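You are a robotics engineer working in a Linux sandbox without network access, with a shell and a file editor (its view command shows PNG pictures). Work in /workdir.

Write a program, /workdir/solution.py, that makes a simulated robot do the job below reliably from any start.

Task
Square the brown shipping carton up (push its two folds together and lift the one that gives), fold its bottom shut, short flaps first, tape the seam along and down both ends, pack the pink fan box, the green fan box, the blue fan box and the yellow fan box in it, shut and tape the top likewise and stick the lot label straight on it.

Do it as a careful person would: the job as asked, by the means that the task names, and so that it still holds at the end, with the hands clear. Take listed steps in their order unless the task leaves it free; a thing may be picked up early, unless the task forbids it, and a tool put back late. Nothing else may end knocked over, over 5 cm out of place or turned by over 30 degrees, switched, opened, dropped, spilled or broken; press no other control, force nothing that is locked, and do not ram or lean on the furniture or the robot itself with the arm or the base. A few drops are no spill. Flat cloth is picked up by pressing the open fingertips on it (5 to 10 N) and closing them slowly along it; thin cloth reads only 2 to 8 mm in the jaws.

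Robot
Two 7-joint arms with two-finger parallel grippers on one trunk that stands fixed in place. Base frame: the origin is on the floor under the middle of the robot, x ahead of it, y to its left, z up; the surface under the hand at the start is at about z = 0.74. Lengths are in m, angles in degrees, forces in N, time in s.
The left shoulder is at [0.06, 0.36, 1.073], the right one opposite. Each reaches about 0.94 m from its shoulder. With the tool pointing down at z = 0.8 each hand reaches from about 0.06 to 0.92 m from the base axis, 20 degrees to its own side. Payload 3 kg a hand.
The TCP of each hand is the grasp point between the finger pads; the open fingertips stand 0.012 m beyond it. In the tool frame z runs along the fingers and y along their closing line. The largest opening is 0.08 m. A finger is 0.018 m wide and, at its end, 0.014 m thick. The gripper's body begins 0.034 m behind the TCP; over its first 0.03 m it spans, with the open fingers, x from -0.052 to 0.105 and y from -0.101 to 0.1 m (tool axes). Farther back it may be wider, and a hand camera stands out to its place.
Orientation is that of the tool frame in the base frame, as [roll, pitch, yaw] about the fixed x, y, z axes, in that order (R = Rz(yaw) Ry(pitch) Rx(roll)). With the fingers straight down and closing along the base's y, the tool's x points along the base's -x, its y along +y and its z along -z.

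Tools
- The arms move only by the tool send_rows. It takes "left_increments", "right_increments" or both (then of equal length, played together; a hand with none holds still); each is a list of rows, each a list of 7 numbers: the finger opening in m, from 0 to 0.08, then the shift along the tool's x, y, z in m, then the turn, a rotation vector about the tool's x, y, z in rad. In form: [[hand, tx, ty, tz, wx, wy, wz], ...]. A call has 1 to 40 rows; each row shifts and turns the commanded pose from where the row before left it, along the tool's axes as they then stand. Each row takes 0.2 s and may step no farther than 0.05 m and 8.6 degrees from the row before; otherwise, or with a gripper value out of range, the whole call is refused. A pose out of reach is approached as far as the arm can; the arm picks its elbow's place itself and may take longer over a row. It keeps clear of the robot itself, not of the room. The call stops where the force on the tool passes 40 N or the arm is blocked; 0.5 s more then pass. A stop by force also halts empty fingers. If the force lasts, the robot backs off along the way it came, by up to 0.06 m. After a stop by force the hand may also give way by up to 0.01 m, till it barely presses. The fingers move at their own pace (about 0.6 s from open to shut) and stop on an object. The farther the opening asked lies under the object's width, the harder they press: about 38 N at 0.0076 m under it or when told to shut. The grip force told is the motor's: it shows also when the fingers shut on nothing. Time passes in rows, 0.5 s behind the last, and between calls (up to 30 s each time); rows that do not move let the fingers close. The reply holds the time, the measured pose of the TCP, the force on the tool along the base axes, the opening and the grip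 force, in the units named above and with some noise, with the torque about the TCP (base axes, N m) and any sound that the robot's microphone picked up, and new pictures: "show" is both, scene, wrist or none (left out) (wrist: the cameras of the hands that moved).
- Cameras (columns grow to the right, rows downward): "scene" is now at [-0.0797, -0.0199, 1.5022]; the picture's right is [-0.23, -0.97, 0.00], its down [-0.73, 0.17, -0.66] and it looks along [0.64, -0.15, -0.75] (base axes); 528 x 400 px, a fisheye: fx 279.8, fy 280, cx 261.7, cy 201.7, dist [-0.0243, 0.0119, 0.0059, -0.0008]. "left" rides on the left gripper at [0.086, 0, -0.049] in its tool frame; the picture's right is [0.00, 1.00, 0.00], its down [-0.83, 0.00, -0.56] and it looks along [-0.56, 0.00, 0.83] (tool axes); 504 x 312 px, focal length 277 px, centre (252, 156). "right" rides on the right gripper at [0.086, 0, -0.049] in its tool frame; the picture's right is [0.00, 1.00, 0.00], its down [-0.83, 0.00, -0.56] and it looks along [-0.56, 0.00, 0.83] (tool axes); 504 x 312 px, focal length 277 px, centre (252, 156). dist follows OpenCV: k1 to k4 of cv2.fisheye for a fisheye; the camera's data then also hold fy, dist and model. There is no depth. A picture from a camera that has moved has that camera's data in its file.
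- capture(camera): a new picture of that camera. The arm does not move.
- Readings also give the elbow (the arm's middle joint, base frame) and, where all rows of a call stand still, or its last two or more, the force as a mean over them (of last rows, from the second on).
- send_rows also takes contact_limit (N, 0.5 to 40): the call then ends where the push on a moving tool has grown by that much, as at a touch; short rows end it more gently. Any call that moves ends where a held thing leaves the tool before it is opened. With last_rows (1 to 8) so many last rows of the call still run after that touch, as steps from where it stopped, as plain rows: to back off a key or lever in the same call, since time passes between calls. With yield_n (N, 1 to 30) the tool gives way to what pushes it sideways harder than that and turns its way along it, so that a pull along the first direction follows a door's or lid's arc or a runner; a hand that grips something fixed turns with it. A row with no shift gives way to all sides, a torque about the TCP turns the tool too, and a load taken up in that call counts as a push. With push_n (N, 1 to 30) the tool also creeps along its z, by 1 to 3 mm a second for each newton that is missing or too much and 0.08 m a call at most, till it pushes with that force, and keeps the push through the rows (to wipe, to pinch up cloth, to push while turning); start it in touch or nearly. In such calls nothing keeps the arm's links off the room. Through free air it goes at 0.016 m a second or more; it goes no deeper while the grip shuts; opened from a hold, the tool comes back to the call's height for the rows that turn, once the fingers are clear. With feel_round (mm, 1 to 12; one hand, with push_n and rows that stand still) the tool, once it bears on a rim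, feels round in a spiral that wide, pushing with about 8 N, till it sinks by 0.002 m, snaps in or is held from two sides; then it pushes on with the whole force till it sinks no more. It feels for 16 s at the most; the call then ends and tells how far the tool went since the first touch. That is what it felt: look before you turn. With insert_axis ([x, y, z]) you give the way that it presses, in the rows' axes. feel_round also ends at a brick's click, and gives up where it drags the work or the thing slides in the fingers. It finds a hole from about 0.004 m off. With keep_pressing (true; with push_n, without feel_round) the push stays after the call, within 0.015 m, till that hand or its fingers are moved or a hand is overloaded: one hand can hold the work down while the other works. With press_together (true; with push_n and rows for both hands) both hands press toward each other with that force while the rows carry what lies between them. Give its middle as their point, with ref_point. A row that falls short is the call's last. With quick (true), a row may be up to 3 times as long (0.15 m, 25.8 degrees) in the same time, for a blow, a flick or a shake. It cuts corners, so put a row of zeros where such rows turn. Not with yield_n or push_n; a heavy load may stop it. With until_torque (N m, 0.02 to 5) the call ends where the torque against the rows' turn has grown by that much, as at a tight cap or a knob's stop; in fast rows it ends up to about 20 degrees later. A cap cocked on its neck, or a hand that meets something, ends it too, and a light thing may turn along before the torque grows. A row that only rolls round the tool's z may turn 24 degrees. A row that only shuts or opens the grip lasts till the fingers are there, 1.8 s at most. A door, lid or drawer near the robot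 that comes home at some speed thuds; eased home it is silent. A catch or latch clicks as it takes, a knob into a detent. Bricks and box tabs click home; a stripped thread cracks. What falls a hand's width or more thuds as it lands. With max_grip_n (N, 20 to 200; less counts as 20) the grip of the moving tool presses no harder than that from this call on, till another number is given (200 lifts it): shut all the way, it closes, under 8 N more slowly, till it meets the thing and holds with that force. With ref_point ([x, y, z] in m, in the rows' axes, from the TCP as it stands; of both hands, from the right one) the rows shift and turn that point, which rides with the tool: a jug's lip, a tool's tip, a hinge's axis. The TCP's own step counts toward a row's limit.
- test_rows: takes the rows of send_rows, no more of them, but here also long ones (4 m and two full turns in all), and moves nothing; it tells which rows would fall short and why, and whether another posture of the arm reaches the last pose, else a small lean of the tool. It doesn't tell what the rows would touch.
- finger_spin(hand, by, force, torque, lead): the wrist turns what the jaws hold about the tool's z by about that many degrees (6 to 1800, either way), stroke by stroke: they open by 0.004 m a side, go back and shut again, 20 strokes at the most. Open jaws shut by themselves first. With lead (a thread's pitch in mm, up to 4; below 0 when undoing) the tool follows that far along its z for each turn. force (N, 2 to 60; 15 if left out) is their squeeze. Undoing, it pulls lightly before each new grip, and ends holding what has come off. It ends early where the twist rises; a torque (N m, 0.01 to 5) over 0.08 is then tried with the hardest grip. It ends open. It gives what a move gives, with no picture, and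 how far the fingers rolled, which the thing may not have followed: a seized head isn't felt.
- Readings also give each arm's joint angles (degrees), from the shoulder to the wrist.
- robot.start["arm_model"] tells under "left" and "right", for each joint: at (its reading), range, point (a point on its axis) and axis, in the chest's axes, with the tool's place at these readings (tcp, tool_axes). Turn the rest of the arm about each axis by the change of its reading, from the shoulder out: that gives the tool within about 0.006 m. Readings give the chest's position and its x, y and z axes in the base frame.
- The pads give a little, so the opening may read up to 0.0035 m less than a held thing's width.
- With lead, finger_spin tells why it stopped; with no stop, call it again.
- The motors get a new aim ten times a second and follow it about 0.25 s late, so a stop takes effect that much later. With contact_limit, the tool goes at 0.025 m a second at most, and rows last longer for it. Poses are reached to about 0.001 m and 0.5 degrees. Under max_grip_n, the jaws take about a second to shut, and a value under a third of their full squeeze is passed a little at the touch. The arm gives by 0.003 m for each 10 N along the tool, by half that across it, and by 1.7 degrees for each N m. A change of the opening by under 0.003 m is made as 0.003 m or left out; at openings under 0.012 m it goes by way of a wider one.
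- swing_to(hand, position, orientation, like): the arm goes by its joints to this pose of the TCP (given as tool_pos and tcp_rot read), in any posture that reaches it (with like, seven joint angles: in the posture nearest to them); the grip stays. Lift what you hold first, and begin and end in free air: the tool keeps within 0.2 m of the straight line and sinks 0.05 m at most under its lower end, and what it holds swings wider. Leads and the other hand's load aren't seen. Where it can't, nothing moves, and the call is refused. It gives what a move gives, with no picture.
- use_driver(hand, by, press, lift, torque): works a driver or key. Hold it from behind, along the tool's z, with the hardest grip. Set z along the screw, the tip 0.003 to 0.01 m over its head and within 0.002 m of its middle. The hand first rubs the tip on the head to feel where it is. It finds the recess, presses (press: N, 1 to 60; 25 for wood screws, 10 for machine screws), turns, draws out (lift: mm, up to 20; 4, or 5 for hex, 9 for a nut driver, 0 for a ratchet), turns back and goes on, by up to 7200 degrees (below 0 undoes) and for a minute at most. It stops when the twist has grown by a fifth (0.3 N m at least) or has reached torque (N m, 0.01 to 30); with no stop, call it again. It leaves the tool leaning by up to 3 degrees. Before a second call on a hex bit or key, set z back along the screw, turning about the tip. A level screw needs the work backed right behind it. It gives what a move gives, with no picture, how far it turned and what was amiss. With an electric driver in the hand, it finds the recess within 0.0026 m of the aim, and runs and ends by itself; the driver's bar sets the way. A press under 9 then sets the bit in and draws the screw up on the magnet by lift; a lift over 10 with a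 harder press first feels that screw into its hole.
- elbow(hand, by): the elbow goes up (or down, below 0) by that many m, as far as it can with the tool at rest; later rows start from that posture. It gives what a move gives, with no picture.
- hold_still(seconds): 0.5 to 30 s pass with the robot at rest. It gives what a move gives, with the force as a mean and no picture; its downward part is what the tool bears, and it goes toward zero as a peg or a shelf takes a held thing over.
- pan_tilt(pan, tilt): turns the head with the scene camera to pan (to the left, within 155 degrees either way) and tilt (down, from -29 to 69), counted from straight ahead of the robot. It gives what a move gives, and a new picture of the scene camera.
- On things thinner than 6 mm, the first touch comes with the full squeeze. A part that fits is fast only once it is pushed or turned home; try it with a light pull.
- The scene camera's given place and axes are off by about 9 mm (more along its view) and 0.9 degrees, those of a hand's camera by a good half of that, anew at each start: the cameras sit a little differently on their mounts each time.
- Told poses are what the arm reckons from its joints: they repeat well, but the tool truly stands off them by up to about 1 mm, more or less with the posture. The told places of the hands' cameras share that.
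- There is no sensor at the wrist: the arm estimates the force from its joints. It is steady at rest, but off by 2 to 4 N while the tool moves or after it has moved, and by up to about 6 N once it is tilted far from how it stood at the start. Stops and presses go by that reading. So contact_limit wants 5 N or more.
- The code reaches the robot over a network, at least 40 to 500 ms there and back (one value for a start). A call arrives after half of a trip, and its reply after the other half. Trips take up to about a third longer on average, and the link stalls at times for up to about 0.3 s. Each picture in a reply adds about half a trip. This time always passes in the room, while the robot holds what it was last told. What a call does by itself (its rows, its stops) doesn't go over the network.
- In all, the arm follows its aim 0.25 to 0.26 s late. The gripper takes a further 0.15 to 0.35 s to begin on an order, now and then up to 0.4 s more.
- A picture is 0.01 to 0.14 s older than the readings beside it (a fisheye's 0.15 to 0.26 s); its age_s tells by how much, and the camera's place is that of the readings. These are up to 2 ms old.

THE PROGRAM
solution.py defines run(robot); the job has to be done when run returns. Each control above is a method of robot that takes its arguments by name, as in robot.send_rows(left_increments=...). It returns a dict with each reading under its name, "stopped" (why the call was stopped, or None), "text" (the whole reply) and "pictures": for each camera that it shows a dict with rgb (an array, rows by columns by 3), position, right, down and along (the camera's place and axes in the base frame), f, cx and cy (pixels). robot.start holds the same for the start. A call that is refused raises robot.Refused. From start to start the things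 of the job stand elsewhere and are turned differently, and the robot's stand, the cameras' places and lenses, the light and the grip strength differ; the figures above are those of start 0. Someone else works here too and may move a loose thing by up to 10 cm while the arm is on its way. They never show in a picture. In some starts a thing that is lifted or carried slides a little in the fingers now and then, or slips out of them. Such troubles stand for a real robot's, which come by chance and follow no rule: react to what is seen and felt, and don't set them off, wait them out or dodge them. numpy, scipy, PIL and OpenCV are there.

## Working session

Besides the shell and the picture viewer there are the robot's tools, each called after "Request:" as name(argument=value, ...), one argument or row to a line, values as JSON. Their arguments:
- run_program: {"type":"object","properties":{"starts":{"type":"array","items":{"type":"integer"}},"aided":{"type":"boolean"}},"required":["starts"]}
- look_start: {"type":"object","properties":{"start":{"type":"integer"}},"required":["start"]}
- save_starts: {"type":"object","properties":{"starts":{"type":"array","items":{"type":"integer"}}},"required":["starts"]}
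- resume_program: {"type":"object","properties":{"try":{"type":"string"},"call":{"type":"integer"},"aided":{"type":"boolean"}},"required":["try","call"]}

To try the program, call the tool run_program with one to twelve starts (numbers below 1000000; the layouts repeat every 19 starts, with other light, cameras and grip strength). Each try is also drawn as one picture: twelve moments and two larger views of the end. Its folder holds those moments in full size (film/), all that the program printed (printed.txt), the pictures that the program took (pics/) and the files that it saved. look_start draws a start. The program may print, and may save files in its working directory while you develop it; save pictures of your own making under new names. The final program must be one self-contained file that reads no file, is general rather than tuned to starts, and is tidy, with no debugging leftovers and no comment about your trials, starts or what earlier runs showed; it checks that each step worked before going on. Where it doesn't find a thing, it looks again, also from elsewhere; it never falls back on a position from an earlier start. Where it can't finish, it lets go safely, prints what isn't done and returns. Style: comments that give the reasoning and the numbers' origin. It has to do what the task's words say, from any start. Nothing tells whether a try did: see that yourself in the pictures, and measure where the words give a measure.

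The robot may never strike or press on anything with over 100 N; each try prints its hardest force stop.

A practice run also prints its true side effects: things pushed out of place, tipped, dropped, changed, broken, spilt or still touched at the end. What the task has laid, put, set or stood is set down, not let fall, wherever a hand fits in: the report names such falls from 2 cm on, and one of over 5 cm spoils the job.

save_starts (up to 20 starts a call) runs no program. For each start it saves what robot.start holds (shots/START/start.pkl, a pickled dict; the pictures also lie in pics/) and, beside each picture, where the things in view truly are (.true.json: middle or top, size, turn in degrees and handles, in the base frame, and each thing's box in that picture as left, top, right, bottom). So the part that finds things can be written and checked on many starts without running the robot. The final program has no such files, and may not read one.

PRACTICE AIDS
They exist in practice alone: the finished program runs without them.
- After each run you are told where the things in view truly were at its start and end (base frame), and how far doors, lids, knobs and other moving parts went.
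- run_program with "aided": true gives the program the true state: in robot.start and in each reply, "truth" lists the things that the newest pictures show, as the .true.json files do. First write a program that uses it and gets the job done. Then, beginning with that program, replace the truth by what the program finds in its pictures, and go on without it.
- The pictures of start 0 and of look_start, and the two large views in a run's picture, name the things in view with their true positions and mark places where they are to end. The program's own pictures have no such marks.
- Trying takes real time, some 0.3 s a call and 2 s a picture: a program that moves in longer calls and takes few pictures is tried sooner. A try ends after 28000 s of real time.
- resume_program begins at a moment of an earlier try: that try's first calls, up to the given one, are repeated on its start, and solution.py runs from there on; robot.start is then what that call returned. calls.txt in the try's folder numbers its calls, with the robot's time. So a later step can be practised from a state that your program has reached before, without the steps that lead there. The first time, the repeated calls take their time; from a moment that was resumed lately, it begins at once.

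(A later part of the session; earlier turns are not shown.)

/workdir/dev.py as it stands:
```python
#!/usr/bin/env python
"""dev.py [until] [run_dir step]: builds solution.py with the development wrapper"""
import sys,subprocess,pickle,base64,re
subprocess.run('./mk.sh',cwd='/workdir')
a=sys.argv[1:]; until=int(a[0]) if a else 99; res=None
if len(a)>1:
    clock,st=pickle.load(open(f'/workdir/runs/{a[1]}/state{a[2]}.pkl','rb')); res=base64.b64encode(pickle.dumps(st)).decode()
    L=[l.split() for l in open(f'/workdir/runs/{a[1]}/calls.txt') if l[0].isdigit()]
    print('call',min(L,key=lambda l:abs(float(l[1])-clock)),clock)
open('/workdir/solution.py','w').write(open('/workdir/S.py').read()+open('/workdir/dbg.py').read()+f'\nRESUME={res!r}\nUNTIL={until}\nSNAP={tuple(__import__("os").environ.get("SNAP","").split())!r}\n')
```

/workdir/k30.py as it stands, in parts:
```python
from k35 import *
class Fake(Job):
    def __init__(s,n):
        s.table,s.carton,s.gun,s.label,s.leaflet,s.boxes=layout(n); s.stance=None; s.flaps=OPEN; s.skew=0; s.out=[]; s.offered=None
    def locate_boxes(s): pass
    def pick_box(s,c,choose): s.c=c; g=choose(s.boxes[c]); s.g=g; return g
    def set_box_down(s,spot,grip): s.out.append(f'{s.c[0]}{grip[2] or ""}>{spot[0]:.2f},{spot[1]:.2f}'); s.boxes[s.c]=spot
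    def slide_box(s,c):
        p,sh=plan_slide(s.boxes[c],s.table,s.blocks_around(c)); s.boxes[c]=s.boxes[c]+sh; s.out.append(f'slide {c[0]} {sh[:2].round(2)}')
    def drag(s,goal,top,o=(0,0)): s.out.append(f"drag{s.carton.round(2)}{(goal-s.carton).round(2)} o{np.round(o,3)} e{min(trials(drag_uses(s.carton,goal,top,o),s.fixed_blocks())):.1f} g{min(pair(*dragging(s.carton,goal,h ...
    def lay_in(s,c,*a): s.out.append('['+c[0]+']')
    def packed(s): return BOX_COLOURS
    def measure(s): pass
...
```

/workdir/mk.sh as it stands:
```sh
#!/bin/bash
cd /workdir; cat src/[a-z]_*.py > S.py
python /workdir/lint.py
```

```bash
cd /workdir && sed -i 's/^class Fake(Job):/class Fake(Job):\n    gun_out=False/' k30.py && timeout 550 python3 k30.py 2>&1 | tail -22 | cut -c1-160; ./dev.py
```

```text
0 [ 0.52 -0.2  70.  ] g>0.48,0.05 p>0.60,0.20 [p] [g] [b] y12>0.81,0.14 [y] 1
1 [ 0.47 -0.18 80.  ] p>0.42,0.29 g>0.60,0.32 [p] [g] [b] [y] 2
2 [ 0.6  -0.16 90.  ] g>0.69,0.32 p>0.54,0.11 drag[ 0.73 -0.34 91.05][-0.08  0.02 -1.05] o[0.05  0.075] e2.2 g0.045 [p] [g] [b] y>0.81,0.23 [y] 2
3 [ 0.47 -0.2  80.  ] slide g [0.01 0.07] p>0.39,0.17 [p] g>0.42,0.11 [g] [b] [y] 2
4 [ 0.48 -0.18 80.  ] p>0.42,0.20 drag[ 0.53 -0.16 89.87][-0.01  0.02  0.13] o[0. 0.] e3.9 g0.043 [p] [g] [b] [y] 2
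5 [ 0.58 -0.18 80.  ] p>0.54,0.17 drag[ 0.66 -0.23 71.23][-0.01 -0.01  3.77] o[0. 0.] e3.8 g0.039 [p] [g] [b] [y] 1
6 [ 0.57 -0.18 80.  ] p>0.81,0.32 drag[  0.71  -0.25 119.78][ -0.07   0.03 -24.78] o[0. 0.] e2.2 g0.029 [p] [g] [b] slide y [0.01 0.05] y>0.81,0.26 [y] 2
7 [ 0.5 -0.2 70. ] g>0.42,0.05 p>0.48,0.26 drag[ 0.57 -0.39 96.23][-0.05  0.05 -1.23] o[0.    0.025] e1.9 g0.053 [p] [g] [b] [y] 1
8 [ 0.52 -0.2  70.  ] g>0.48,0.05 p>0.66,0.20 drag[  0.65  -0.38 104.9 ][-0.06  0.06 -9.9 ] o[0.05 0.  ] e1.4 g0.041 [p] [g] [b] slide y [0.01 0.03] y>0.81,0.11
9 [ 0.5 -0.2 75. ] g>0.45,0.35 p>0.75,0.38 drag[ 0.56 -0.2  90.01][-0.01  0.02 -5.01] o[0. 0.] e4.0 g0.041 [p] [g] [b] [y] 3
10 [ 0.52 -0.2  70.  ] g>0.45,0.11 p>0.66,0.26 [p] [g] [b] [y] 2
11 [ 0.51 -0.2  80.  ] p>0.48,0.38 drag[  0.6   -0.23 107.57][ -0.06   0.05 -22.57] o[0. 0.] e1.6 g0.032 [p] [g] [b] [y] 2
12 [ 0.48 -0.2  75.  ] g>0.78,0.23 drag[  0.5   -0.31 107.12][ 0.01  0.01 -7.12] o[0. 0.] e3.2 g0.050 [p] [g] [b] [y] 1
13 [ 0.5  -0.18 85.  ] g>0.42,0.35 p>0.42,0.14 drag[ 0.6  -0.24 95.01][-0.07  0.04 -5.01] o[0. 0.] e3.7 g0.043 [p] [g] [b] slide y [0.07 0.  ] [y] 4
14 [ 0.54 -0.2  85.  ] p>0.78,0.38 drag[ 0.61 -0.2  91.31][-0.03  0.   -1.31] o[0. 0.] e4.0 g0.042 [p] [g] [b] [y] 2
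15 [ 0.56 -0.2  70.  ] g>0.51,0.05 p>0.69,0.08 drag[ 0.59 -0.34 98.2 ][ -0.02   0.04 -13.2 ] o[0. 0.] e3.4 g0.042 [p] [g] [b] y>0.81,0.17 [y] 1
16 [ 0.43 -0.2  90.  ] g>0.42,0.26 p>0.60,0.32 drag[  0.54  -0.16 176.  ][ -0.04   0.01 -30.  ] o[0.1 0. ] e2.0 g0.031 drag[  0.5   -0.15 146.  ][ -0.04   0.01 
17 [ 0.54 -0.16 75.  ] p>0.48,0.29 drag[ 0.64 -0.31 92.66][-0.06  0.03  2.34] o[0. 0.] e1.4 g0.045 [p] [g] [b] y-24>0.81,0.17 [y] 1
18 [ 0.59 -0.16 80.  ] p>0.72,0.20 drag[  0.69  -0.27 118.96][ -0.03   0.03 -28.96] o[0. 0.] e2.2 g0.028 [p] [g] [b] [y] 1
```

```bash
cd /workdir && ./mk.sh && ./dev.py && wc -l S.py solution.py && ls
```

```text
  2399 S.py
  2522 solution.py
  4921 total
L.py
S.py
aik.py
col.py
dbg.py
dev.py
e1.py
e10.py
e100.py
e101.py
e102.py
e103.py
e104.py
e11.py
e12.py
e13.py
e14.py
e15.py
e16.py
e17.py
e18.py
e19.py
e2.py
e20.py
e21.py
e22.py
e23.py
e24.py
e25.py
e26.py
e2_turn.py
e3.py
e4.py
e5.py
e6.py
e7.py
e8.py
e9.py
ed.py
edge.py
ex.py
gl.sh
k1.py
k10.py
k11.py
k12.py
k13.py
k14.py
k15.py
k16.py
k17.py
k18.py
k19.py
k2.py
k20.py
k21.py
k22.py
k23.py
k24.py
k25.py
k26.py
k27.py
k28.py
k29.py
k3.py
k30.py
k31.py
k32.py
k33.py
k34.py
k35.py
k36.py
k37.py
k38.py
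k39.py
k4.py
k40.py
k41.py
k42.py
k43.py
k44.py
k45.py
k46.py
k47.py
k48.py
k49.py
k5.py
k50.py
k51.py
k6.py
k60.py
k61.py
k62.py
k63.py
k64.py
k65.py
k66.py
k67.py
k7.py
k70.py
k71.py
k72.py
k73.py
k74.py
k75.py
k76.py
k77.py
k78.py
k79.py
k8.py
k80.py
k81.py
k9.py
kin.py
last.sh
lay.py
lay0.pkl
lg.sh
lib0.py
lib1.py
lib2.py
lib3.py
lib4.py
lib5.py
lint.py
lq.sh
lt.sh
mk.sh
mont.py
off.py
p1.py
p2.py
p3.py
p4.py
pics
runs
shots
solution.py
src
st.sh
start0
tile.py
v
viz.py
works.pkl
works_old.pkl
x1.py
x10.py
x11.py
x12.py
x13.py
x14.py
x2.py
x3.py
x4.py
x5.py
x6.py
x7.py
x70.py
x71.py
x72.py
x73.py
x74.py
x75.py
x8.py
x9.py
```

Request:
run_program(
  starts=[59,61,62,63,64,65,66,67,70,72,74,75],
  aided=true,
)

```text
start 59: the program ran to its end; ended at 1640 s after 729 calls; force stops 0; side effects: none; picture: runs/119_start59/film.png
truly, at the start (base frame, m): brown shipping carton middle [0.7, -0.261, 0.742], turned -89.0 degrees; pink fan box middle [0.568, -0.053, 0.759], turned 172.0 degrees; brown shipping carton inside top [0.656, -0.262, 0.828], turned -89.0 degrees; green fan box middle [0.562, 0.035, 0.759], turned -10.0 degrees; blue fan box middle [0.626, 0.207, 0.759], turned -40.0 degrees; yellow fan box middle [0.84, 0.187, 0.759], turned -49.0 degrees; lot label middle [0.775, 0.003, 0.815], turned -65.0 degrees; brown shipping carton front bottom flap middle [0.606, -0.263, 0.742], turned to 0.0 degrees (shut 90.0, open 0.0); brown shipping carton left bottom flap middle [0.609, -0.227, 0.749], turned to 0.0 degrees (shut 90.0, open 0.0); brown shipping carton left wall middle [0.699, -0.225, 0.749], turned to 2.0 degrees (shut 90.0, open 0.0); brown shipping carton back bottom flap middle [0.61, -0.432, 0.752], turned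 to 0.0 degrees (shut 90.0, open 0.0); brown shipping carton back wall middle [0.704, -0.43, 0.752], turned to 178.0 degrees (shut 90.0, open 0.0); brown shipping carton left top flap middle [0.789, -0.223, 0.749], turned to 0.0 degrees (shut 90.0, open 0.0); brown shipping carton front top flap middle [0.794, -0.258, 0.742], turned to 0.0 degrees (shut 90.0, open 0.0); brown shipping carton back top flap middle [0.798, -0.428, 0.752], turned to 0.0 degrees (shut 90.0, open 0.0); leaflet middle [0.987, -0.401, 0.873], turned -90.0 degrees
truly, at the end (base frame, m): brown shipping carton middle [0.678, 0.136, 0.792], turned -98.0 degrees; lot label middle [0.634, 0.134, 0.845], turned 172.0 degrees; brown shipping carton left top flap middle [0.604, 0.224, 0.839], turned to 89.8 degrees (shut 90.0, open 0.0); brown shipping carton back top flap middle [0.548, 0.15, 0.843], turned to 90.1 degrees (shut 90.0, open 0.0); brown shipping carton left wall middle [0.609, 0.267, 0.792], turned to 88.5 degrees (shut 90.0, open 0.0); brown shipping carton back wall middle [0.506, 0.156, 0.792], turned to 91.5 degrees (shut 90.0, open 0.0)
truly, parts that move: brown shipping carton front bottom flap turns from 90 (shut) to 0 (open) degrees: 0 at the start, 0 to 90.4 on the way, 90.1 at the end; brown shipping carton left bottom flap turns from 90 (shut) to 0 (open) degrees: 0 at the start, -0.1 to 152 on the way, 89.8 at the end; brown shipping carton left wall turns from 90 (shut) to 0 (open) degrees: 2 at the start, 2 to 134.3 on the way, 88.5 at the end; brown shipping carton back bottom flap turns from 90 (shut) to 0 (open) degrees: 0 at the start, 0 to 90.3 on the way, 90 at the end; brown shipping carton back wall turns from 90 (shut) to 0 (open) degrees: 178 at the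 start, 45.7 to 178 on the way, 91.5 at the end; brown shipping carton left top flap turns from 90 (shut) to 0 (open) degrees: 0 at the start, 0 to 93.1 on the way, 89.8 at the end; brown shipping carton front top flap turns from 90 (shut) to 0 (open) degrees: 0 at the start, 0 to 90.3 on the way, 90.1 at the end; brown shipping carton back top flap turns from 90 (shut) to 0 (open) degrees: 0 at the start, -0.3 to 90.3 on the way, 90.1 at the end
all steps done 1639.8

start 61: the program ran to its end; ended at 1676 s after 713 calls; force stops 0; side effects: none; picture: runs/119_start61/film.png
truly, at the start (base frame, m): brown shipping carton middle [0.545, -0.085, 0.742], turned -90.0 degrees; pink fan box middle [0.51, 0.115, 0.759], turned 0.0 degrees; brown shipping carton inside top [0.5, -0.085, 0.828], turned -90.0 degrees; green fan box middle [0.643, 0.307, 0.759], turned 76.0 degrees; blue fan box middle [0.512, 0.334, 0.759], turned 163.0 degrees; yellow fan box middle [0.744, 0.33, 0.759], turned -110.0 degrees; lot label middle [0.695, 0.13, 0.815], turned -90.0 degrees; brown shipping carton left bottom flap middle [0.455, -0.05, 0.749], turned to 0.0 degrees (shut 90.0, open 0.0); brown shipping carton left wall middle [0.545, -0.05, 0.749], turned to 2.0 degrees (shut 90.0, open 0.0); brown shipping carton front bottom flap middle [0.451, -0.085, 0.742], turned to 0.0 degrees (shut 90.0, open 0.0); brown shipping carton left top flap middle [0.635, -0.05, 0.749], turned to 0.0 degrees (shut 90.0, open 0.0); brown shipping carton front top flap middle [0.639, -0.085, 0.742], turned to 0.0 degrees (shut 90.0, open 0.0); brown shipping carton back bottom flap middle [0.451, -0.255, 0.752], turned to 0.0 degrees (shut 90.0, open 0.0); brown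 shipping carton back wall middle [0.545, -0.255, 0.752], turned to 178.0 degrees (shut 90.0, open 0.0); brown shipping carton back top flap middle [0.639, -0.255, 0.752], turned to 0.0 degrees (shut 90.0, open 0.0); label feeder middle [0.721, 0.13, 0.777], turned -90.0 degrees
truly, at the end (base frame, m): brown shipping carton middle [0.397, -0.17, 0.876], turned -99.0 degrees; pink fan box middle [0.48, 0.23, 0.759], turned 0.0 degrees; brown shipping carton inside top [0.483, -0.184, 0.921], turned -99.0 degrees; green fan box middle [0.643, 0.307, 0.759], turned 76.0 degrees; blue fan box middle [0.512, 0.334, 0.759], turned 163.0 degrees; yellow fan box middle [0.744, 0.33, 0.759], turned -110.0 degrees; lot label middle [0.695, 0.13, 0.815], turned -90.0 degrees; brown shipping carton right wall middle [0.462, -0.308, 0.876], turned to 87.7 degrees (shut 90.0, open 0.0); brown shipping carton right bottom flap middle [0.471, -0.265, 0.922], turned to 91.2 degrees (shut 90.0, open 0.0)
truly, parts that move: brown shipping carton left bottom flap turns from 90 (shut) to 0 (open) degrees: 0 at the start, 0 to 148.7 on the way, 90.4 at the end; brown shipping carton left wall turns from 90 (shut) to 0 (open) degrees: 2 at the start, 2 to 134.4 on the way, 87.7 at the end; brown shipping carton front bottom flap turns from 90 (shut) to 0 (open) degrees: 0 at the start, 0 to 90.3 on the way, 90.3 at the end; brown shipping carton left top flap turns from 90 (shut) to 0 (open) degrees: 0 at the start, 0 to 0 on the way, 0 at the end; brown shipping carton front top flap turns from 90 (shut) to 0 (open) degrees: 0 at the start, -0.8 to 2.2 on the way, 1.2 at the end; brown shipping carton back bottom flap turns from 90 (shut) to 0 (open) degrees: 0 at the start, 0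 to 90.3 on the way, 90.3 at the end; brown shipping carton back wall turns from 90 (shut) to 0 (open) degrees: 178 at the start, 45.6 to 178 on the way, 92.3 at the end; brown shipping carton back top flap turns from 90 (shut) to 0 (open) degrees: 0 at the start, -0.1 to 3.4 on the way, 0 at the end
Trying again because a move ended early (stopped in row 5 (right hand): the held thing left the tool; the commanded pose is now the measured one).
Trying again because there is no room for the carton.
Trying again because there is no room for the carton.
TROUBLE in 5 tape the bottom : there is no room for the carton

start 62: the program ran to its end; ended at 1620 s after 616 calls; force stops 0; side effects: none; picture: runs/119_start62/film.png
truly, at the start (base frame, m): brown shipping carton middle [0.683, -0.137, 0.742], turned -107.0 degrees; pink fan box middle [0.56, 0.051, 0.759], turned -16.0 degrees; brown shipping carton inside top [0.64, -0.124, 0.828], turned -107.0 degrees; green fan box middle [0.669, 0.16, 0.759], turned 3.0 degrees; blue fan box middle [0.653, 0.298, 0.759], turned -6.0 degrees; yellow fan box middle [0.814, 0.331, 0.759], turned -134.0 degrees; lot label middle [0.814, 0.098, 0.815], turned -79.0 degrees; brown shipping carton left bottom flap middle [0.608, -0.077, 0.749], turned to 0.0 degrees (shut 90.0, open 0.0); brown shipping carton front bottom flap middle [0.593, -0.109, 0.742], turned to 0.0 degrees (shut 90.0, open 0.0); brown shipping carton left wall middle [0.693, -0.104, 0.749], turned to 2.0 degrees (shut 90.0, open 0.0); brown shipping carton back bottom flap middle [0.543, -0.272, 0.752], turned to 0.0 degrees (shut 90.0, open 0.0); brown shipping carton back wall middle [0.632, -0.3, 0.752], turned to 178.0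 degrees (shut 90.0, open 0.0); brown shipping carton left top flap middle [0.779, -0.131, 0.749], turned to 0.0 degrees (shut 90.0, open 0.0); brown shipping carton front top flap middle [0.773, -0.165, 0.742], turned to 0.0 degrees (shut 90.0, open 0.0); brown shipping carton back top flap middle [0.722, -0.327, 0.752], turned to 0.0 degrees (shut 90.0, open 0.0); label feeder middle [0.839, 0.103, 0.777], turned -79.0 degrees
truly, at the end (base frame, m): brown shipping carton middle [0.664, -0.202, 0.792], turned -102.0 degrees; lot label middle [0.619, -0.202, 0.845], turned 168.0 degrees
truly, parts that move: brown shipping carton left bottom flap turns from 90 (shut) to 0 (open) degrees: 0 at the start, 0 to 148 on the way, 89.7 at the end; brown shipping carton front bottom flap turns from 90 (shut) to 0 (open) degrees: 0 at the start, 0 to 90.3 on the way, 90.1 at the end; brown shipping carton left wall turns from 90 (shut) to 0 (open) degrees: 2 at the start, 2 to 133.7 on the way, 88.5 at the end; brown shipping carton back bottom flap turns from 90 (shut) to 0 (open) degrees: 0 at the start, 0 to 90.3 on the way, 90 at the end; brown shipping carton back wall turns from 90 (shut) to 0 (open) degrees: 178 at the start, 46.3 to 178 on the way, 91.5 at the end; brown shipping carton left top flap turns from 90 (shut) to 0 (open) degrees: 0 at the start, 0 to 93.2 on the way, 89.9 at the end; brown shipping carton front top flap turns from 90 (shut) to 0 (open) degrees: 0 at the start, 0 to 90.3 on the way, 90.2 at the end; brown shipping carton back top flap turns from 90 (shut) to 0 (open) degrees: 0 at the start, 0 to 90.3 on the way, 90.2 at the end
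all steps done 1619.4

start 63: the program ran to its end; ended at 744 s after 371 calls; force stops 0; side effects: none; picture: runs/119_start63/film.png
truly, at the start (base frame, m): pink fan box middle [0.647, 0.043, 0.759], turned 21.0 degrees; brown shipping carton inside top [0.636, -0.197, 0.828], turned -61.0 degrees; green fan box middle [0.615, 0.167, 0.759], turned 146.0 degrees; blue fan box middle [0.621, 0.346, 0.759], turned 123.0 degrees; yellow fan box middle [0.858, 0.215, 0.759], turned -4.0 degrees; lot label middle [0.799, 0.08, 0.815], turned -115.0 degrees; brown shipping carton front bottom flap middle [0.593, -0.221, 0.742], turned to 0.0 degrees (shut 90.0, open 0.0); brown shipping carton left bottom flap middle [0.579, -0.188, 0.749], turned to 0.0 degrees (shut 90.0, open 0.0); brown shipping carton left wall middle [0.657, -0.144, 0.749], turned to 2.0 degrees (shut 90.0, open 0.0); brown shipping carton back bottom flap middle [0.676, -0.369, 0.752], turned to 0.0 degrees (shut 90.0, open 0.0); brown shipping carton back wall middle [0.758, -0.323, 0.752], turned to 178.0 degrees (shut 90.0, open 0.0); brown shipping carton front top flap middle [0.756, -0.129, 0.742], turned to 0.0 degrees (shut 90.0, open 0.0); brown shipping carton left top flap middle [0.736, -0.1, 0.749], turned to 0.0 degrees (shut 90.0, open 0.0); brown shipping carton back top flap middle [0.839, -0.277, 0.752], turned to 0.0 degrees (shut 90.0, open 0.0); red tape gun middle [0.738, -0.561, 0.769], turned 20.0 degrees; leaflet middle [1.047, -0.228, 0.873], turned -93.0 degrees
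truly, at the end (base frame, m): brown shipping carton middle [0.499, -0.159, 0.876], turned -100.0 degrees; pink fan box middle [0.808, 0.32, 0.759], turned 1.0 degrees; brown shipping carton inside top [0.585, -0.174, 0.921], turned -100.0 degrees; green fan box middle [0.615, 0.167, 0.759], turned 146.0 degrees; blue fan box middle [0.621, 0.346, 0.759], turned 123.0 degrees; yellow fan box middle [0.858, 0.215, 0.759], turned -4.0 degrees; lot label middle [0.799, 0.08, 0.815], turned -115.0 degrees; brown shipping carton right wall middle [0.564, -0.297, 0.876], turned to 87.8 degrees (shut 90.0, open 0.0)
truly, parts that move: brown shipping carton front bottom flap turns from 90 (shut) to 0 (open) degrees: 0 at the start, 0 to 90.3 on the way, 90.3 at the end; brown shipping carton left bottom flap turns from 90 (shut) to 0 (open) degrees: 0 at the start, 0 to 150.5 on the way, 91.5 at the end; brown shipping carton left wall turns from 90 (shut) to 0 (open) degrees: 2 at the start, 2 to 134.3 on the way, 87.8 at the end; brown shipping carton back bottom flap turns from 90 (shut) to 0 (open) degrees: 0 at the start, 0 to 90.3 on the way, 90.3 at the end; brown shipping carton back wall turns from 90 (shut) to 0 (open) degrees: 178 at the start, 45.7 to 178 on the way, 92.2 at the end; brown shipping carton front top flap turns from 90 (shut) to 0 (open) degrees: 0 at the start, 0 to 2.2 on the way, 1.9 at the end; brown shipping carton left top flap turns from 90 (shut) to 0 (open) degrees: 0 at the start, 0 to 0 on the way, 0 at the end; brown shipping carton back top flap turns from 90 (shut) to 0 (open) degrees: 0 at the start, 0 to 1.6 on the way, 0.3 at the end
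Trying again because a move ended early (stopped in row 11 (right hand): the held thing left the tool; the commanded pose is now the measured one).
Trying again because there is no room for the hands at the carton.
Trying again because there is no room for the hands at the carton.
TROUBLE in 5 tape the bottom : there is no room for the hands at the carton

start 64: the program ran to its end; ended at 754 s after 391 calls; force stops 0; side effects: none; picture: runs/119_start64/film.png
truly, at the start (base frame, m): pink fan box middle [0.53, -0.119, 0.759], turned 0.0 degrees; brown shipping carton inside top [0.517, -0.312, 0.828], turned -83.0 degrees; green fan box middle [0.544, 0.019, 0.759], turned -157.0 degrees; blue fan box middle [0.561, 0.169, 0.759], turned -159.0 degrees; yellow fan box middle [0.765, 0.082, 0.759], turned -47.0 degrees; lot label middle [0.745, -0.101, 0.815], turned -64.0 degrees; brown shipping carton left wall middle [0.558, -0.272, 0.749], turned to 2.0 degrees (shut 90.0, open 0.0); brown shipping carton left top flap middle [0.647, -0.261, 0.749], turned to 0.0 degrees (shut 90.0, open 0.0); brown shipping carton front top flap middle [0.655, -0.296, 0.742], turned to 0.0 degrees (shut 90.0, open 0.0); brown shipping carton back wall middle [0.582, -0.476, 0.752], turned to 178.0 degrees (shut 90.0, open 0.0); brown shipping carton back top flap middle [0.675, -0.465, 0.752], turned to 0.0 degrees (shut 90.0, open 0.0); brown shipping carton left bottom flap middle [0.468, -0.282, 0.749], turned to 0.0 degrees (shut 90.0, open 0.0); brown shipping carton front bottom flap middle [0.469, -0.318, 0.742], turned to 0.0 degrees (shut 90.0, open 0.0); brown shipping carton back bottom flap middle [0.488, -0.486, 0.752], turned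 to 0.0 degrees (shut 90.0, open 0.0); label feeder middle [0.768, -0.089, 0.777], turned -64.0 degrees; leaflet middle [0.913, -0.496, 0.873], turned -91.0 degrees
truly, at the end (base frame, m): brown shipping carton middle [0.442, -0.12, 0.876], turned -103.0 degrees; pink fan box middle [0.749, 0.23, 0.759], turned 1.0 degrees; brown shipping carton inside top [0.526, -0.139, 0.921], turned -103.0 degrees; green fan box middle [0.42, 0.05, 0.759], turned -90.0 degrees; blue fan box middle [0.561, 0.169, 0.759], turned -159.0 degrees; yellow fan box middle [0.765, 0.082, 0.759], turned -47.0 degrees; lot label middle [0.745, -0.101, 0.815], turned -64.0 degrees; brown shipping carton right wall middle [0.499, -0.261, 0.876], turned to 87.8 degrees (shut 90.0, open 0.0)
truly, parts that move: brown shipping carton left wall turns from 90 (shut) to 0 (open) degrees: 2 at the start, 2 to 134.5 on the way, 87.8 at the end; brown shipping carton left top flap turns from 90 (shut) to 0 (open) degrees: 0 at the start, 0 to 0 on the way, 0 at the end; brown shipping carton front top flap turns from 90 (shut) to 0 (open) degrees: 0 at the start, 0 to 1.8 on the way, 1.4 at the end; brown shipping carton back wall turns from 90 (shut) to 0 (open) degrees: 178 at the start, 45.5 to 178 on the way, 92.2 at the end; brown shipping carton back top flap turns from 90 (shut) to 0 (open) degrees: 0 at the start, -0.3 to 1.6 on the way, 0.3 at the end; brown shipping carton left bottom flap turns from 90 (shut) to 0 (open) degrees: 0 at the start, 0 to 149.5 on the way, 90.9 at the end; brown shipping carton front bottom flap turns from 90 (shut) to 0 (open) degrees: 0 at the start, 0 to 90.3 on the way, 90.3 at the end; brown shipping carton back bottom flap turns from 90 (shut) to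 0 (open) degrees: 0 at the start, 0 to 90.3 on the way, 90.3 at the end
Trying again because a move ended early (stopped in row 12 (right hand): the held thing left the tool; the commanded pose is now the measured one).
Trying again because there is no room for the hands at the carton.
Trying again because there is no room for the hands at the carton.
TROUBLE in 5 tape the bottom : there is no room for the hands at the carton

start 65: the program ran to its end; ended at 1489 s after 677 calls; force stops 0; side effects: none; picture: runs/119_start65/film.png
truly, at the start (base frame, m): brown shipping carton middle [0.637, -0.301, 0.742], turned -75.0 degrees; pink fan box middle [0.654, -0.112, 0.759], turned -179.0 degrees; brown shipping carton inside top [0.594, -0.313, 0.828], turned -75.0 degrees; green fan box middle [0.506, -0.037, 0.759], turned -13.0 degrees; blue fan box middle [0.622, 0.087, 0.759], turned -164.0 degrees; yellow fan box middle [0.821, 0.072, 0.759], turned -160.0 degrees; lot label middle [0.786, -0.105, 0.815], turned -74.0 degrees; brown shipping carton left bottom flap middle [0.541, -0.29, 0.749], turned to 0.0 degrees (shut 90.0, open 0.0); brown shipping carton front bottom flap middle [0.546, -0.325, 0.742], turned to 0.0 degrees (shut 90.0, open 0.0); brown shipping carton left wall middle [0.628, -0.267, 0.749], turned to 2.0 degrees (shut 90.0, open 0.0); brown shipping carton back bottom flap middle [0.589, -0.489, 0.752], turned to 0.0 degrees (shut 90.0, open 0.0); brown shipping carton left top flap middle [0.715, -0.245, 0.749], turned to 0.0 degrees (shut 90.0, open 0.0); brown shipping carton back wall middle [0.68, -0.466, 0.752], turned to 178.0 degrees (shut 90.0, open 0.0); brown shipping carton front top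 flap middle [0.728, -0.278, 0.742], turned to 0.0 degrees (shut 90.0, open 0.0); label feeder middle [0.811, -0.097, 0.777], turned -74.0 degrees; brown shipping carton back top flap middle [0.77, -0.442, 0.752], turned to 0.0 degrees (shut 90.0, open 0.0)
truly, at the end (base frame, m): brown shipping carton middle [0.621, -0.01, 0.792], turned -113.0 degrees; lot label middle [0.582, 0.007, 0.845], turned 156.0 degrees
truly, parts that move: brown shipping carton left bottom flap turns from 90 (shut) to 0 (open) degrees: 0 at the start, 0 to 148.6 on the way, 89.8 at the end; brown shipping carton front bottom flap turns from 90 (shut) to 0 (open) degrees: 0 at the start, 0 to 90.3 on the way, 90.1 at the end; brown shipping carton left wall turns from 90 (shut) to 0 (open) degrees: 2 at the start, 2 to 133.9 on the way, 88.7 at the end; brown shipping carton back bottom flap turns from 90 (shut) to 0 (open) degrees: 0 at the start, 0 to 90.4 on the way, 90 at the end; brown shipping carton left top flap turns from 90 (shut) to 0 (open) degrees: 0 at the start, 0 to 91.4 on the way, 89.9 at the end; brown shipping carton back wall turns from 90 (shut) to 0 (open) degrees: 178 at the start, 46.1 to 178 on the way, 91.3 at the end; brown shipping carton front top flap turns from 90 (shut) to 0 (open) degrees: 0 at the start, -0.1 to 90.3 on the way, 90.2 at the end; brown shipping carton back top flap turns from 90 (shut) to 0 (open) degrees: 0 at the start, -0.2 to 90.3 on the way, 90.2 at the end
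all steps done 1488.6

start 66: the program ran to its end; ended at 1570 s after 614 calls; force stops 0; side effects: none; picture: runs/119_start66/film.png
truly, at the start (base frame, m): brown shipping carton middle [0.595, -0.135, 0.742], turned -90.0 degrees; pink fan box middle [0.56, 0.065, 0.759], turned 0.0 degrees; brown shipping carton inside top [0.55, -0.135, 0.828], turned -90.0 degrees; green fan box middle [0.56, 0.143, 0.759], turned 2.0 degrees; blue fan box middle [0.563, 0.295, 0.759], turned -121.0 degrees; yellow fan box middle [0.692, 0.221, 0.759], turned 57.0 degrees; lot label middle [0.745, 0.08, 0.815], turned -90.0 degrees; brown shipping carton left wall middle [0.595, -0.1, 0.749], turned to 2.0 degrees (shut 90.0, open 0.0); brown shipping carton front top flap middle [0.689, -0.135, 0.742], turned to 0.0 degrees (shut 90.0, open 0.0); brown shipping carton left top flap middle [0.685, -0.1, 0.749], turned to 0.0 degrees (shut 90.0, open 0.0); brown shipping carton back wall middle [0.595, -0.305, 0.752], turned to 178.0 degrees (shut 90.0, open 0.0); brown shipping carton back top flap middle [0.689, -0.305, 0.752], turned to 0.0 degrees (shut 90.0, open 0.0); brown shipping carton left bottom flap middle [0.505, -0.1, 0.749], turned to 0.0 degrees (shut 90.0, open 0.0); brown shipping carton front bottom flap middle [0.501, -0.135, 0.742], turned to 0.0 degrees (shut 90.0, open 0.0); brown shipping carton back bottom flap middle [0.501, -0.305, 0.752], turned to 0.0 degrees (shut 90.0, open 0.0); label feeder middle [0.771, 0.08, 0.777], turned -90.0 degrees
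truly, at the end (base frame, m): brown shipping carton middle [0.612, -0.215, 0.792], turned -102.0 degrees; lot label middle [0.568, -0.214, 0.845], turned 167.0 degrees
truly, parts that move: brown shipping carton left wall turns from 90 (shut) to 0 (open) degrees: 2 at the start, 2 to 134.6 on the way, 87.8 at the end; brown shipping carton front top flap turns from 90 (shut) to 0 (open) degrees: 0 at the start, 0 to 90.3 on the way, 90.2 at the end; brown shipping carton left top flap turns from 90 (shut) to 0 (open) degrees: 0 at the start, 0 to 95.1 on the way, 90 at the end; brown shipping carton back wall turns from 90 (shut) to 0 (open) degrees: 178 at the start, 45.4 to 178 on the way, 92.2 at the end; brown shipping carton back top flap turns from 90 (shut) to 0 (open) degrees: 0 at the start, 0 to 90.3 on the way, 90.2 at the end; brown shipping carton left bottom flap turns from 90 (shut) to 0 (open) degrees: 0 at the start, 0 to 150.4 on the way, 89.8 at the end; brown shipping carton front bottom flap turns from 90 (shut) to 0 (open) degrees: 0 at the start, 0 to 90.3 on the way, 90.1 at the end; brown shipping carton back bottom flap turns from 90 (shut) to 0 (open) degrees: 0 at the start, 0 to 90.3 on the way, 90 at the end
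all steps done 1569.5

start 67: the program ran to its end; ended at 1409 s after 629 calls; force stops 0; side effects: none; picture: runs/119_start67/film.png
truly, at the start (base frame, m): brown shipping carton middle [0.604, -0.265, 0.742], turned -100.0 degrees; pink fan box middle [0.534, -0.033, 0.759], turned 8.0 degrees; brown shipping carton inside top [0.56, -0.258, 0.828], turned -100.0 degrees; green fan box middle [0.661, 0.0, 0.759], turned -80.0 degrees; blue fan box middle [0.557, 0.18, 0.759], turned 121.0 degrees; yellow fan box middle [0.754, 0.171, 0.759], turned -128.0 degrees; lot label middle [0.773, -0.068, 0.815], turned -108.0 degrees; brown shipping carton left bottom flap middle [0.521, -0.216, 0.749], turned to 0.0 degrees (shut 90.0, open 0.0); brown shipping carton front bottom flap middle [0.511, -0.25, 0.742], turned to 0.0 degrees (shut 90.0, open 0.0); brown shipping carton left wall middle [0.609, -0.231, 0.749], turned to 2.0 degrees (shut 90.0, open 0.0); brown shipping carton back bottom flap middle [0.483, -0.417, 0.752], turned to 0.0 degrees (shut 90.0, open 0.0); brown shipping carton left top flap middle [0.698, -0.245, 0.749], turned to 0.0 degrees (shut 90.0, open 0.0); brown shipping carton front top flap middle [0.696, -0.281, 0.742], turned to 0.0 degrees (shut 90.0, open 0.0); brown shipping carton back wall middle [0.575, -0.433, 0.752], turned to 178.0 degrees (shut 90.0, open 0.0); brown shipping carton back top flap middle [0.668, -0.448, 0.752], turned to 0.0 degrees (shut 90.0, open 0.0); label feeder middle [0.798, -0.076, 0.777], turned -108.0 degrees
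truly, at the end (base frame, m): brown shipping carton middle [0.624, -0.299, 0.792], turned -112.0 degrees; lot label middle [0.578, -0.29, 0.845], turned 158.0 degrees; brown shipping carton right top flap middle [0.512, -0.341, 0.839], turned to 89.9 degrees (shut 90.0, open 0.0); brown shipping carton right wall middle [0.497, -0.382, 0.792], turned to 88.5 degrees (shut 90.0, open 0.0)
truly, parts that move: brown shipping carton left bottom flap turns from 90 (shut) to 0 (open) degrees: 0 at the start, 0 to 150.3 on the way, 89.8 at the end; brown shipping carton front bottom flap turns from 90 (shut) to 0 (open) degrees: 0 at the start, 0 to 90.3 on the way, 90.1 at the end; brown shipping carton left wall turns from 90 (shut) to 0 (open) degrees: 2 at the start, 2 to 133.8 on the way, 88.5 at the end; brown shipping carton back bottom flap turns from 90 (shut) to 0 (open) degrees: 0 at the start, 0 to 90.4 on the way, 90.1 at the end; brown shipping carton left top flap turns from 90 (shut) to 0 (open) degrees: 0 at the start, 0 to 93.4 on the way, 89.9 at the end; brown shipping carton front top flap turns from 90 (shut) to 0 (open) degrees: 0 at the start, 0 to 90.3 on the way, 90.2 at the end; brown shipping carton back wall turns from 90 (shut) to 0 (open) degrees: 178 at the start, 46.2 to 178 on the way, 91.5 at the end; brown shipping carton back top flap turns from 90 (shut) to 0 (open) degrees: 0 at the start, 0 to 90.3 on the way, 90.2 at the end
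all steps done 1409.3

start 70: the program ran to its end; ended at 1512 s after 661 calls; force stops 0; side effects: none; picture: runs/119_start70/film.png
truly, at the start (base frame, m): brown shipping carton middle [0.595, -0.17, 0.742], turned -85.0 degrees; pink fan box middle [0.484, 0.046, 0.759], turned 6.0 degrees; brown shipping carton inside top [0.551, -0.173, 0.828], turned -85.0 degrees; green fan box middle [0.468, 0.144, 0.759], turned -6.0 degrees; blue fan box middle [0.523, 0.286, 0.759], turned -111.0 degrees; yellow fan box middle [0.699, 0.214, 0.759], turned 10.0 degrees; lot label middle [0.683, 0.089, 0.815], turned -79.0 degrees; brown shipping carton front bottom flap middle [0.501, -0.178, 0.742], turned to 0.0 degrees (shut 90.0, open 0.0); brown shipping carton left bottom flap middle [0.502, -0.142, 0.749], turned to 0.0 degrees (shut 90.0, open 0.0); brown shipping carton back bottom flap middle [0.516, -0.347, 0.752], turned to 0.0 degrees (shut 90.0, open 0.0); brown shipping carton left wall middle [0.592, -0.135, 0.749], turned to 2.0 degrees (shut 90.0, open 0.0); brown shipping carton back wall middle [0.609, -0.339, 0.752], turned to 178.0 degrees (shut 90.0, open 0.0); brown shipping carton front top flap middle [0.688, -0.162, 0.742], turned to 0.0 degrees (shut 90.0, open 0.0); brown shipping carton left top flap middle [0.682, -0.127, 0.749], turned to 0.0 degrees (shut 90.0, open 0.0); brown shipping carton back top flap middle [0.703, -0.331, 0.752], turned to 0.0 degrees (shut 90.0, open 0.0); label feeder middle [0.708, 0.094, 0.777], turned -79.0 degrees
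truly, at the end (base frame, m): brown shipping carton middle [0.58, -0.201, 0.792], turned -97.0 degrees; lot label middle [0.535, -0.206, 0.845], turned 173.0 degrees
truly, parts that move: brown shipping carton front bottom flap turns from 90 (shut) to 0 (open) degrees: 0 at the start, 0 to 90.3 on the way, 90.1 at the end; brown shipping carton left bottom flap turns from 90 (shut) to 0 (open) degrees: 0 at the start, 0 to 149.2 on the way, 89.7 at the end; brown shipping carton back bottom flap turns from 90 (shut) to 0 (open) degrees: 0 at the start, 0 to 90.3 on the way, 90 at the end; brown shipping carton left wall turns from 90 (shut) to 0 (open) degrees: 2 at the start, 2 to 133.9 on the way, 87.7 at the end; brown shipping carton back wall turns from 90 (shut) to 0 (open) degrees: 178 at the start, 46.1 to 178 on the way, 92.3 at the end; brown shipping carton front top flap turns from 90 (shut) to 0 (open) degrees: 0 at the start, 0 to 90.3 on the way, 90.2 at the end; brown shipping carton left top flap turns from 90 (shut) to 0 (open) degrees: 0 at the start, 0 to 95.3 on the way, 89.9 at the end; brown shipping carton back top flap turns from 90 (shut) to 0 (open) degrees: 0 at the start, -0.4 to 90.3 on the way, 90.2 at the end
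all steps done 1511.5

start 72: the program ran to its end; ended at 1750 s after 743 calls; force stops 0; side effects: none; picture: runs/119_start72/film.png
truly, at the start (base frame, m): pink fan box middle [0.693, -0.043, 0.759], turned -171.0 degrees; brown shipping carton inside top [0.547, -0.259, 0.828], turned -81.0 degrees; green fan box middle [0.694, 0.048, 0.759], turned 2.0 degrees; blue fan box middle [0.597, 0.21, 0.759], turned 145.0 degrees; yellow fan box middle [0.844, 0.184, 0.759], turned 107.0 degrees; lot label middle [0.833, -0.04, 0.815], turned -93.0 degrees; brown shipping carton left bottom flap middle [0.497, -0.232, 0.749], turned to 0.0 degrees (shut 90.0, open 0.0); brown shipping carton front bottom flap middle [0.499, -0.267, 0.742], turned to 0.0 degrees (shut 90.0, open 0.0); brown shipping carton left wall middle [0.586, -0.218, 0.749], turned to 2.0 degrees (shut 90.0, open 0.0); brown shipping carton back bottom flap middle [0.525, -0.435, 0.752], turned to 0.0 degrees (shut 90.0, open 0.0); brown shipping carton back wall middle [0.618, -0.42, 0.752], turned to 178.0 degrees (shut 90.0, open 0.0); brown shipping carton left top flap middle [0.675, -0.204, 0.749], turned to 0.0 degrees (shut 90.0, open 0.0); brown shipping carton front top flap middle [0.684, -0.238, 0.742], turned to 0.0 degrees (shut 90.0, open 0.0); brown shipping carton back top flap middle [0.71, -0.406, 0.752], turned to 0.0 degrees (shut 90.0, open 0.0)
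truly, at the end (base frame, m): brown shipping carton middle [0.655, 0.103, 0.792], turned -114.0 degrees; lot label middle [0.833, -0.04, 0.815], turned -93.0 degrees; brown shipping carton back top flap middle [0.534, 0.151, 0.843], turned to 90.3 degrees (shut 90.0, open 0.0); brown shipping carton left top flap middle [0.608, 0.207, 0.839], turned to 90.0 degrees (shut 90.0, open 0.0); brown shipping carton back wall middle [0.494, 0.169, 0.792], turned to 91.8 degrees (shut 90.0, open 0.0); brown shipping carton left wall middle [0.624, 0.247, 0.792], turned to 88.2 degrees (shut 90.0, open 0.0)
truly, parts that move: brown shipping carton left bottom flap turns from 90 (shut) to 0 (open) degrees: 0 at the start, 0 to 150.6 on the way, 89.7 at the end; brown shipping carton front bottom flap turns from 90 (shut) to 0 (open) degrees: 0 at the start, 0 to 90.3 on the way, 90.1 at the end; brown shipping carton left wall turns from 90 (shut) to 0 (open) degrees: 2 at the start, 2 to 133.3 on the way, 88.2 at the end; brown shipping carton back bottom flap turns from 90 (shut) to 0 (open) degrees: 0 at the start, 0 to 90.4 on the way, 90 at the end; brown shipping carton back wall turns from 90 (shut) to 0 (open) degrees: 178 at the start, 46.7 to 178 on the way, 91.8 at the end; brown shipping carton left top flap turns from 90 (shut) to 0 (open) degrees: 0 at the start, 0 to 95.9 on the way, 90 at the end; brown shipping carton front top flap turns from 90 (shut) to 0 (open) degrees: 0 at the start, 0 to 90.3 on the way, 90.3 at the end; brown shipping carton back top flap turns from 90 (shut) to 0 (open) degrees: 0 at the start, -0.9 to 90.3 on the way, 90.3 at the end
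Trying again because a move ended early (stopped in row 3 (left hand): the force on the tool changed by as much as was asked; the commanded pose now lies on the row's line, as far along as the tool got).
Trying again because the left arm finds no way to [ 0.67 -0.03  1.1 ].
Trying again because the left arm finds no way to [ 0.67 -0.03  1.1 ].
TROUBLE in 15 stick the label on : the left arm finds no way to [ 0.67 -0.03  1.1 ]

start 74: the program ran to its end; ended at 1535 s after 730 calls; force stops 0; side effects: pk label is still touched; picture: runs/119_start74/film.png
truly, at the start (base frame, m): brown shipping carton middle [0.63, -0.227, 0.742], turned -88.0 degrees; pink fan box middle [0.515, -0.002, 0.759], turned 30.0 degrees; brown shipping carton inside top [0.585, -0.229, 0.828], turned -88.0 degrees; green fan box middle [0.585, 0.135, 0.759], turned -2.0 degrees; blue fan box middle [0.63, 0.252, 0.759], turned 162.0 degrees; yellow fan box middle [0.833, 0.141, 0.759], turned -14.0 degrees; lot label middle [0.761, -0.011, 0.815], turned -116.0 degrees; brown shipping carton left bottom flap middle [0.538, -0.196, 0.749], turned to 0.0 degrees (shut 90.0, open 0.0); brown shipping carton front bottom flap middle [0.536, -0.231, 0.742], turned to 0.0 degrees (shut 90.0, open 0.0); brown shipping carton left wall middle [0.628, -0.192, 0.749], turned to 2.0 degrees (shut 90.0, open 0.0); brown shipping carton back bottom flap middle [0.543, -0.401, 0.752], turned to 0.0 degrees (shut 90.0, open 0.0); brown shipping carton back wall middle [0.636, -0.397, 0.752], turned to 178.0 degrees (shut 90.0, open 0.0); brown shipping carton left top flap middle [0.718, -0.188, 0.749], turned to 0.0 degrees (shut 90.0, open 0.0); brown shipping carton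 front top flap middle [0.723, -0.223, 0.742], turned to 0.0 degrees (shut 90.0, open 0.0); brown shipping carton back top flap middle [0.73, -0.393, 0.752], turned to 0.0 degrees (shut 90.0, open 0.0)
truly, at the end (base frame, m): brown shipping carton middle [0.622, -0.236, 0.792], turned -106.0 degrees; lot label middle [0.739, 0.001, 1.06], turned -115.0 degrees; label feeder middle [0.785, -0.022, 0.777], turned -116.0 degrees; brown shipping carton front top flap middle [0.581, -0.224, 0.843], turned to 90.3 degrees (shut 90.0, open 0.0); brown shipping carton back top flap middle [0.496, -0.204, 0.843], turned to 90.3 degrees (shut 90.0, open 0.0); brown shipping carton right top flap middle [0.516, -0.289, 0.839], turned to 90.0 degrees (shut 90.0, open 0.0)
truly, parts that move: brown shipping carton left bottom flap turns from 90 (shut) to 0 (open) degrees: 0 at the start, 0 to 150.2 on the way, 89.8 at the end; brown shipping carton front bottom flap turns from 90 (shut) to 0 (open) degrees: 0 at the start, 0 to 90.3 on the way, 90.1 at the end; brown shipping carton left wall turns from 90 (shut) to 0 (open) degrees: 2 at the start, 2 to 133.8 on the way, 88.4 at the end; brown shipping carton back bottom flap turns from 90 (shut) to 0 (open) degrees: 0 at the start, 0 to 90.3 on the way, 90 at the end; brown shipping carton back wall turns from 90 (shut) to 0 (open) degrees: 178 at the start, 46.2 to 178 on the way, 91.6 at the end; brown shipping carton left top flap turns from 90 (shut) to 0 (open) degrees: 0 at the start, 0 to 93.7 on the way, 90 at the end; brown shipping carton front top flap turns from 90 (shut) to 0 (open) degrees: 0 at the start, 0 to 90.3 on the way, 90.3 at the end; brown shipping carton back top flap turns from 90 (shut) to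 0 (open) degrees: 0 at the start, 0 to 90.3 on the way, 90.3 at the end
Trying again because the left arm finds no way to [0.72 0.01 1.1 ].
Trying again because the left arm finds no way to [ 0.59 -0.03  1.15].
Trying again because the left arm finds no way to [ 0.59 -0.03  1.15].
TROUBLE in 15 stick the label on : the left arm finds no way to [ 0.59 -0.03  1.15]

start 75: the program ran to its end; ended at 1401 s after 649 calls; force stops 0; side effects: none; picture: runs/119_start75/film.png
truly, at the start (base frame, m): pink fan box middle [0.566, 0.045, 0.759], turned -25.0 degrees; brown shipping carton inside top [0.592, -0.2, 0.828], turned -60.0 degrees; green fan box middle [0.572, 0.186, 0.759], turned 179.0 degrees; blue fan box middle [0.604, 0.329, 0.759], turned 153.0 degrees; yellow fan box middle [0.815, 0.27, 0.759], turned -42.0 degrees; lot label middle [0.81, 0.062, 0.815], turned -72.0 degrees; brown shipping carton left bottom flap middle [0.535, -0.192, 0.749], turned to 0.0 degrees (shut 90.0, open 0.0); brown shipping carton front bottom flap middle [0.549, -0.224, 0.742], turned to 0.0 degrees (shut 90.0, open 0.0); brown shipping carton left wall middle [0.613, -0.147, 0.749], turned to 2.0 degrees (shut 90.0, open 0.0); brown shipping carton back bottom flap middle [0.633, -0.372, 0.752], turned to 0.0 degrees (shut 90.0, open 0.0); brown shipping carton left top flap middle [0.692, -0.103, 0.749], turned to 0.0 degrees (shut 90.0, open 0.0); brown shipping carton back wall middle [0.715, -0.325, 0.752], turned to 178.0 degrees (shut 90.0, open 0.0); brown shipping carton front top flap middle [0.712, -0.131, 0.742], turned to 0.0 degrees (shut 90.0, open 0.0); brown shipping carton back top flap middle [0.796, -0.279, 0.752],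 turned to 0.0 degrees (shut 90.0, open 0.0); label feeder middle [0.834, 0.07, 0.777], turned -72.0 degrees; red tape gun middle [0.693, -0.548, 0.769], turned 19.0 degrees
truly, at the end (base frame, m): brown shipping carton middle [0.678, -0.242, 0.792], turned -101.0 degrees; lot label middle [0.634, -0.24, 0.845], turned 169.0 degrees
truly, parts that move: brown shipping carton left bottom flap turns from 90 (shut) to 0 (open) degrees: 0 at the start, 0 to 149.8 on the way, 89.8 at the end; brown shipping carton front bottom flap turns from 90 (shut) to 0 (open) degrees: 0 at the start, 0 to 90.3 on the way, 90.1 at the end; brown shipping carton left wall turns from 90 (shut) to 0 (open) degrees: 2 at the start, 2 to 134.2 on the way, 87.9 at the end; brown shipping carton back bottom flap turns from 90 (shut) to 0 (open) degrees: 0 at the start, 0 to 90.3 on the way, 90 at the end; brown shipping carton left top flap turns from 90 (shut) to 0 (open) degrees: 0 at the start, 0 to 93.6 on the way, 89.9 at the end; brown shipping carton back wall turns from 90 (shut) to 0 (open) degrees: 178 at the start, 45.8 to 178 on the way, 92.1 at the end; brown shipping carton front top flap turns from 90 (shut) to 0 (open) degrees: 0 at the start, 0 to 90.3 on the way, 90.2 at the end; brown shipping carton back top flap turns from 90 (shut) to 0 (open) degrees: 0 at the start, -0.8 to 90.3 on the way, 90.2 at the end
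all steps done 1401.2
```

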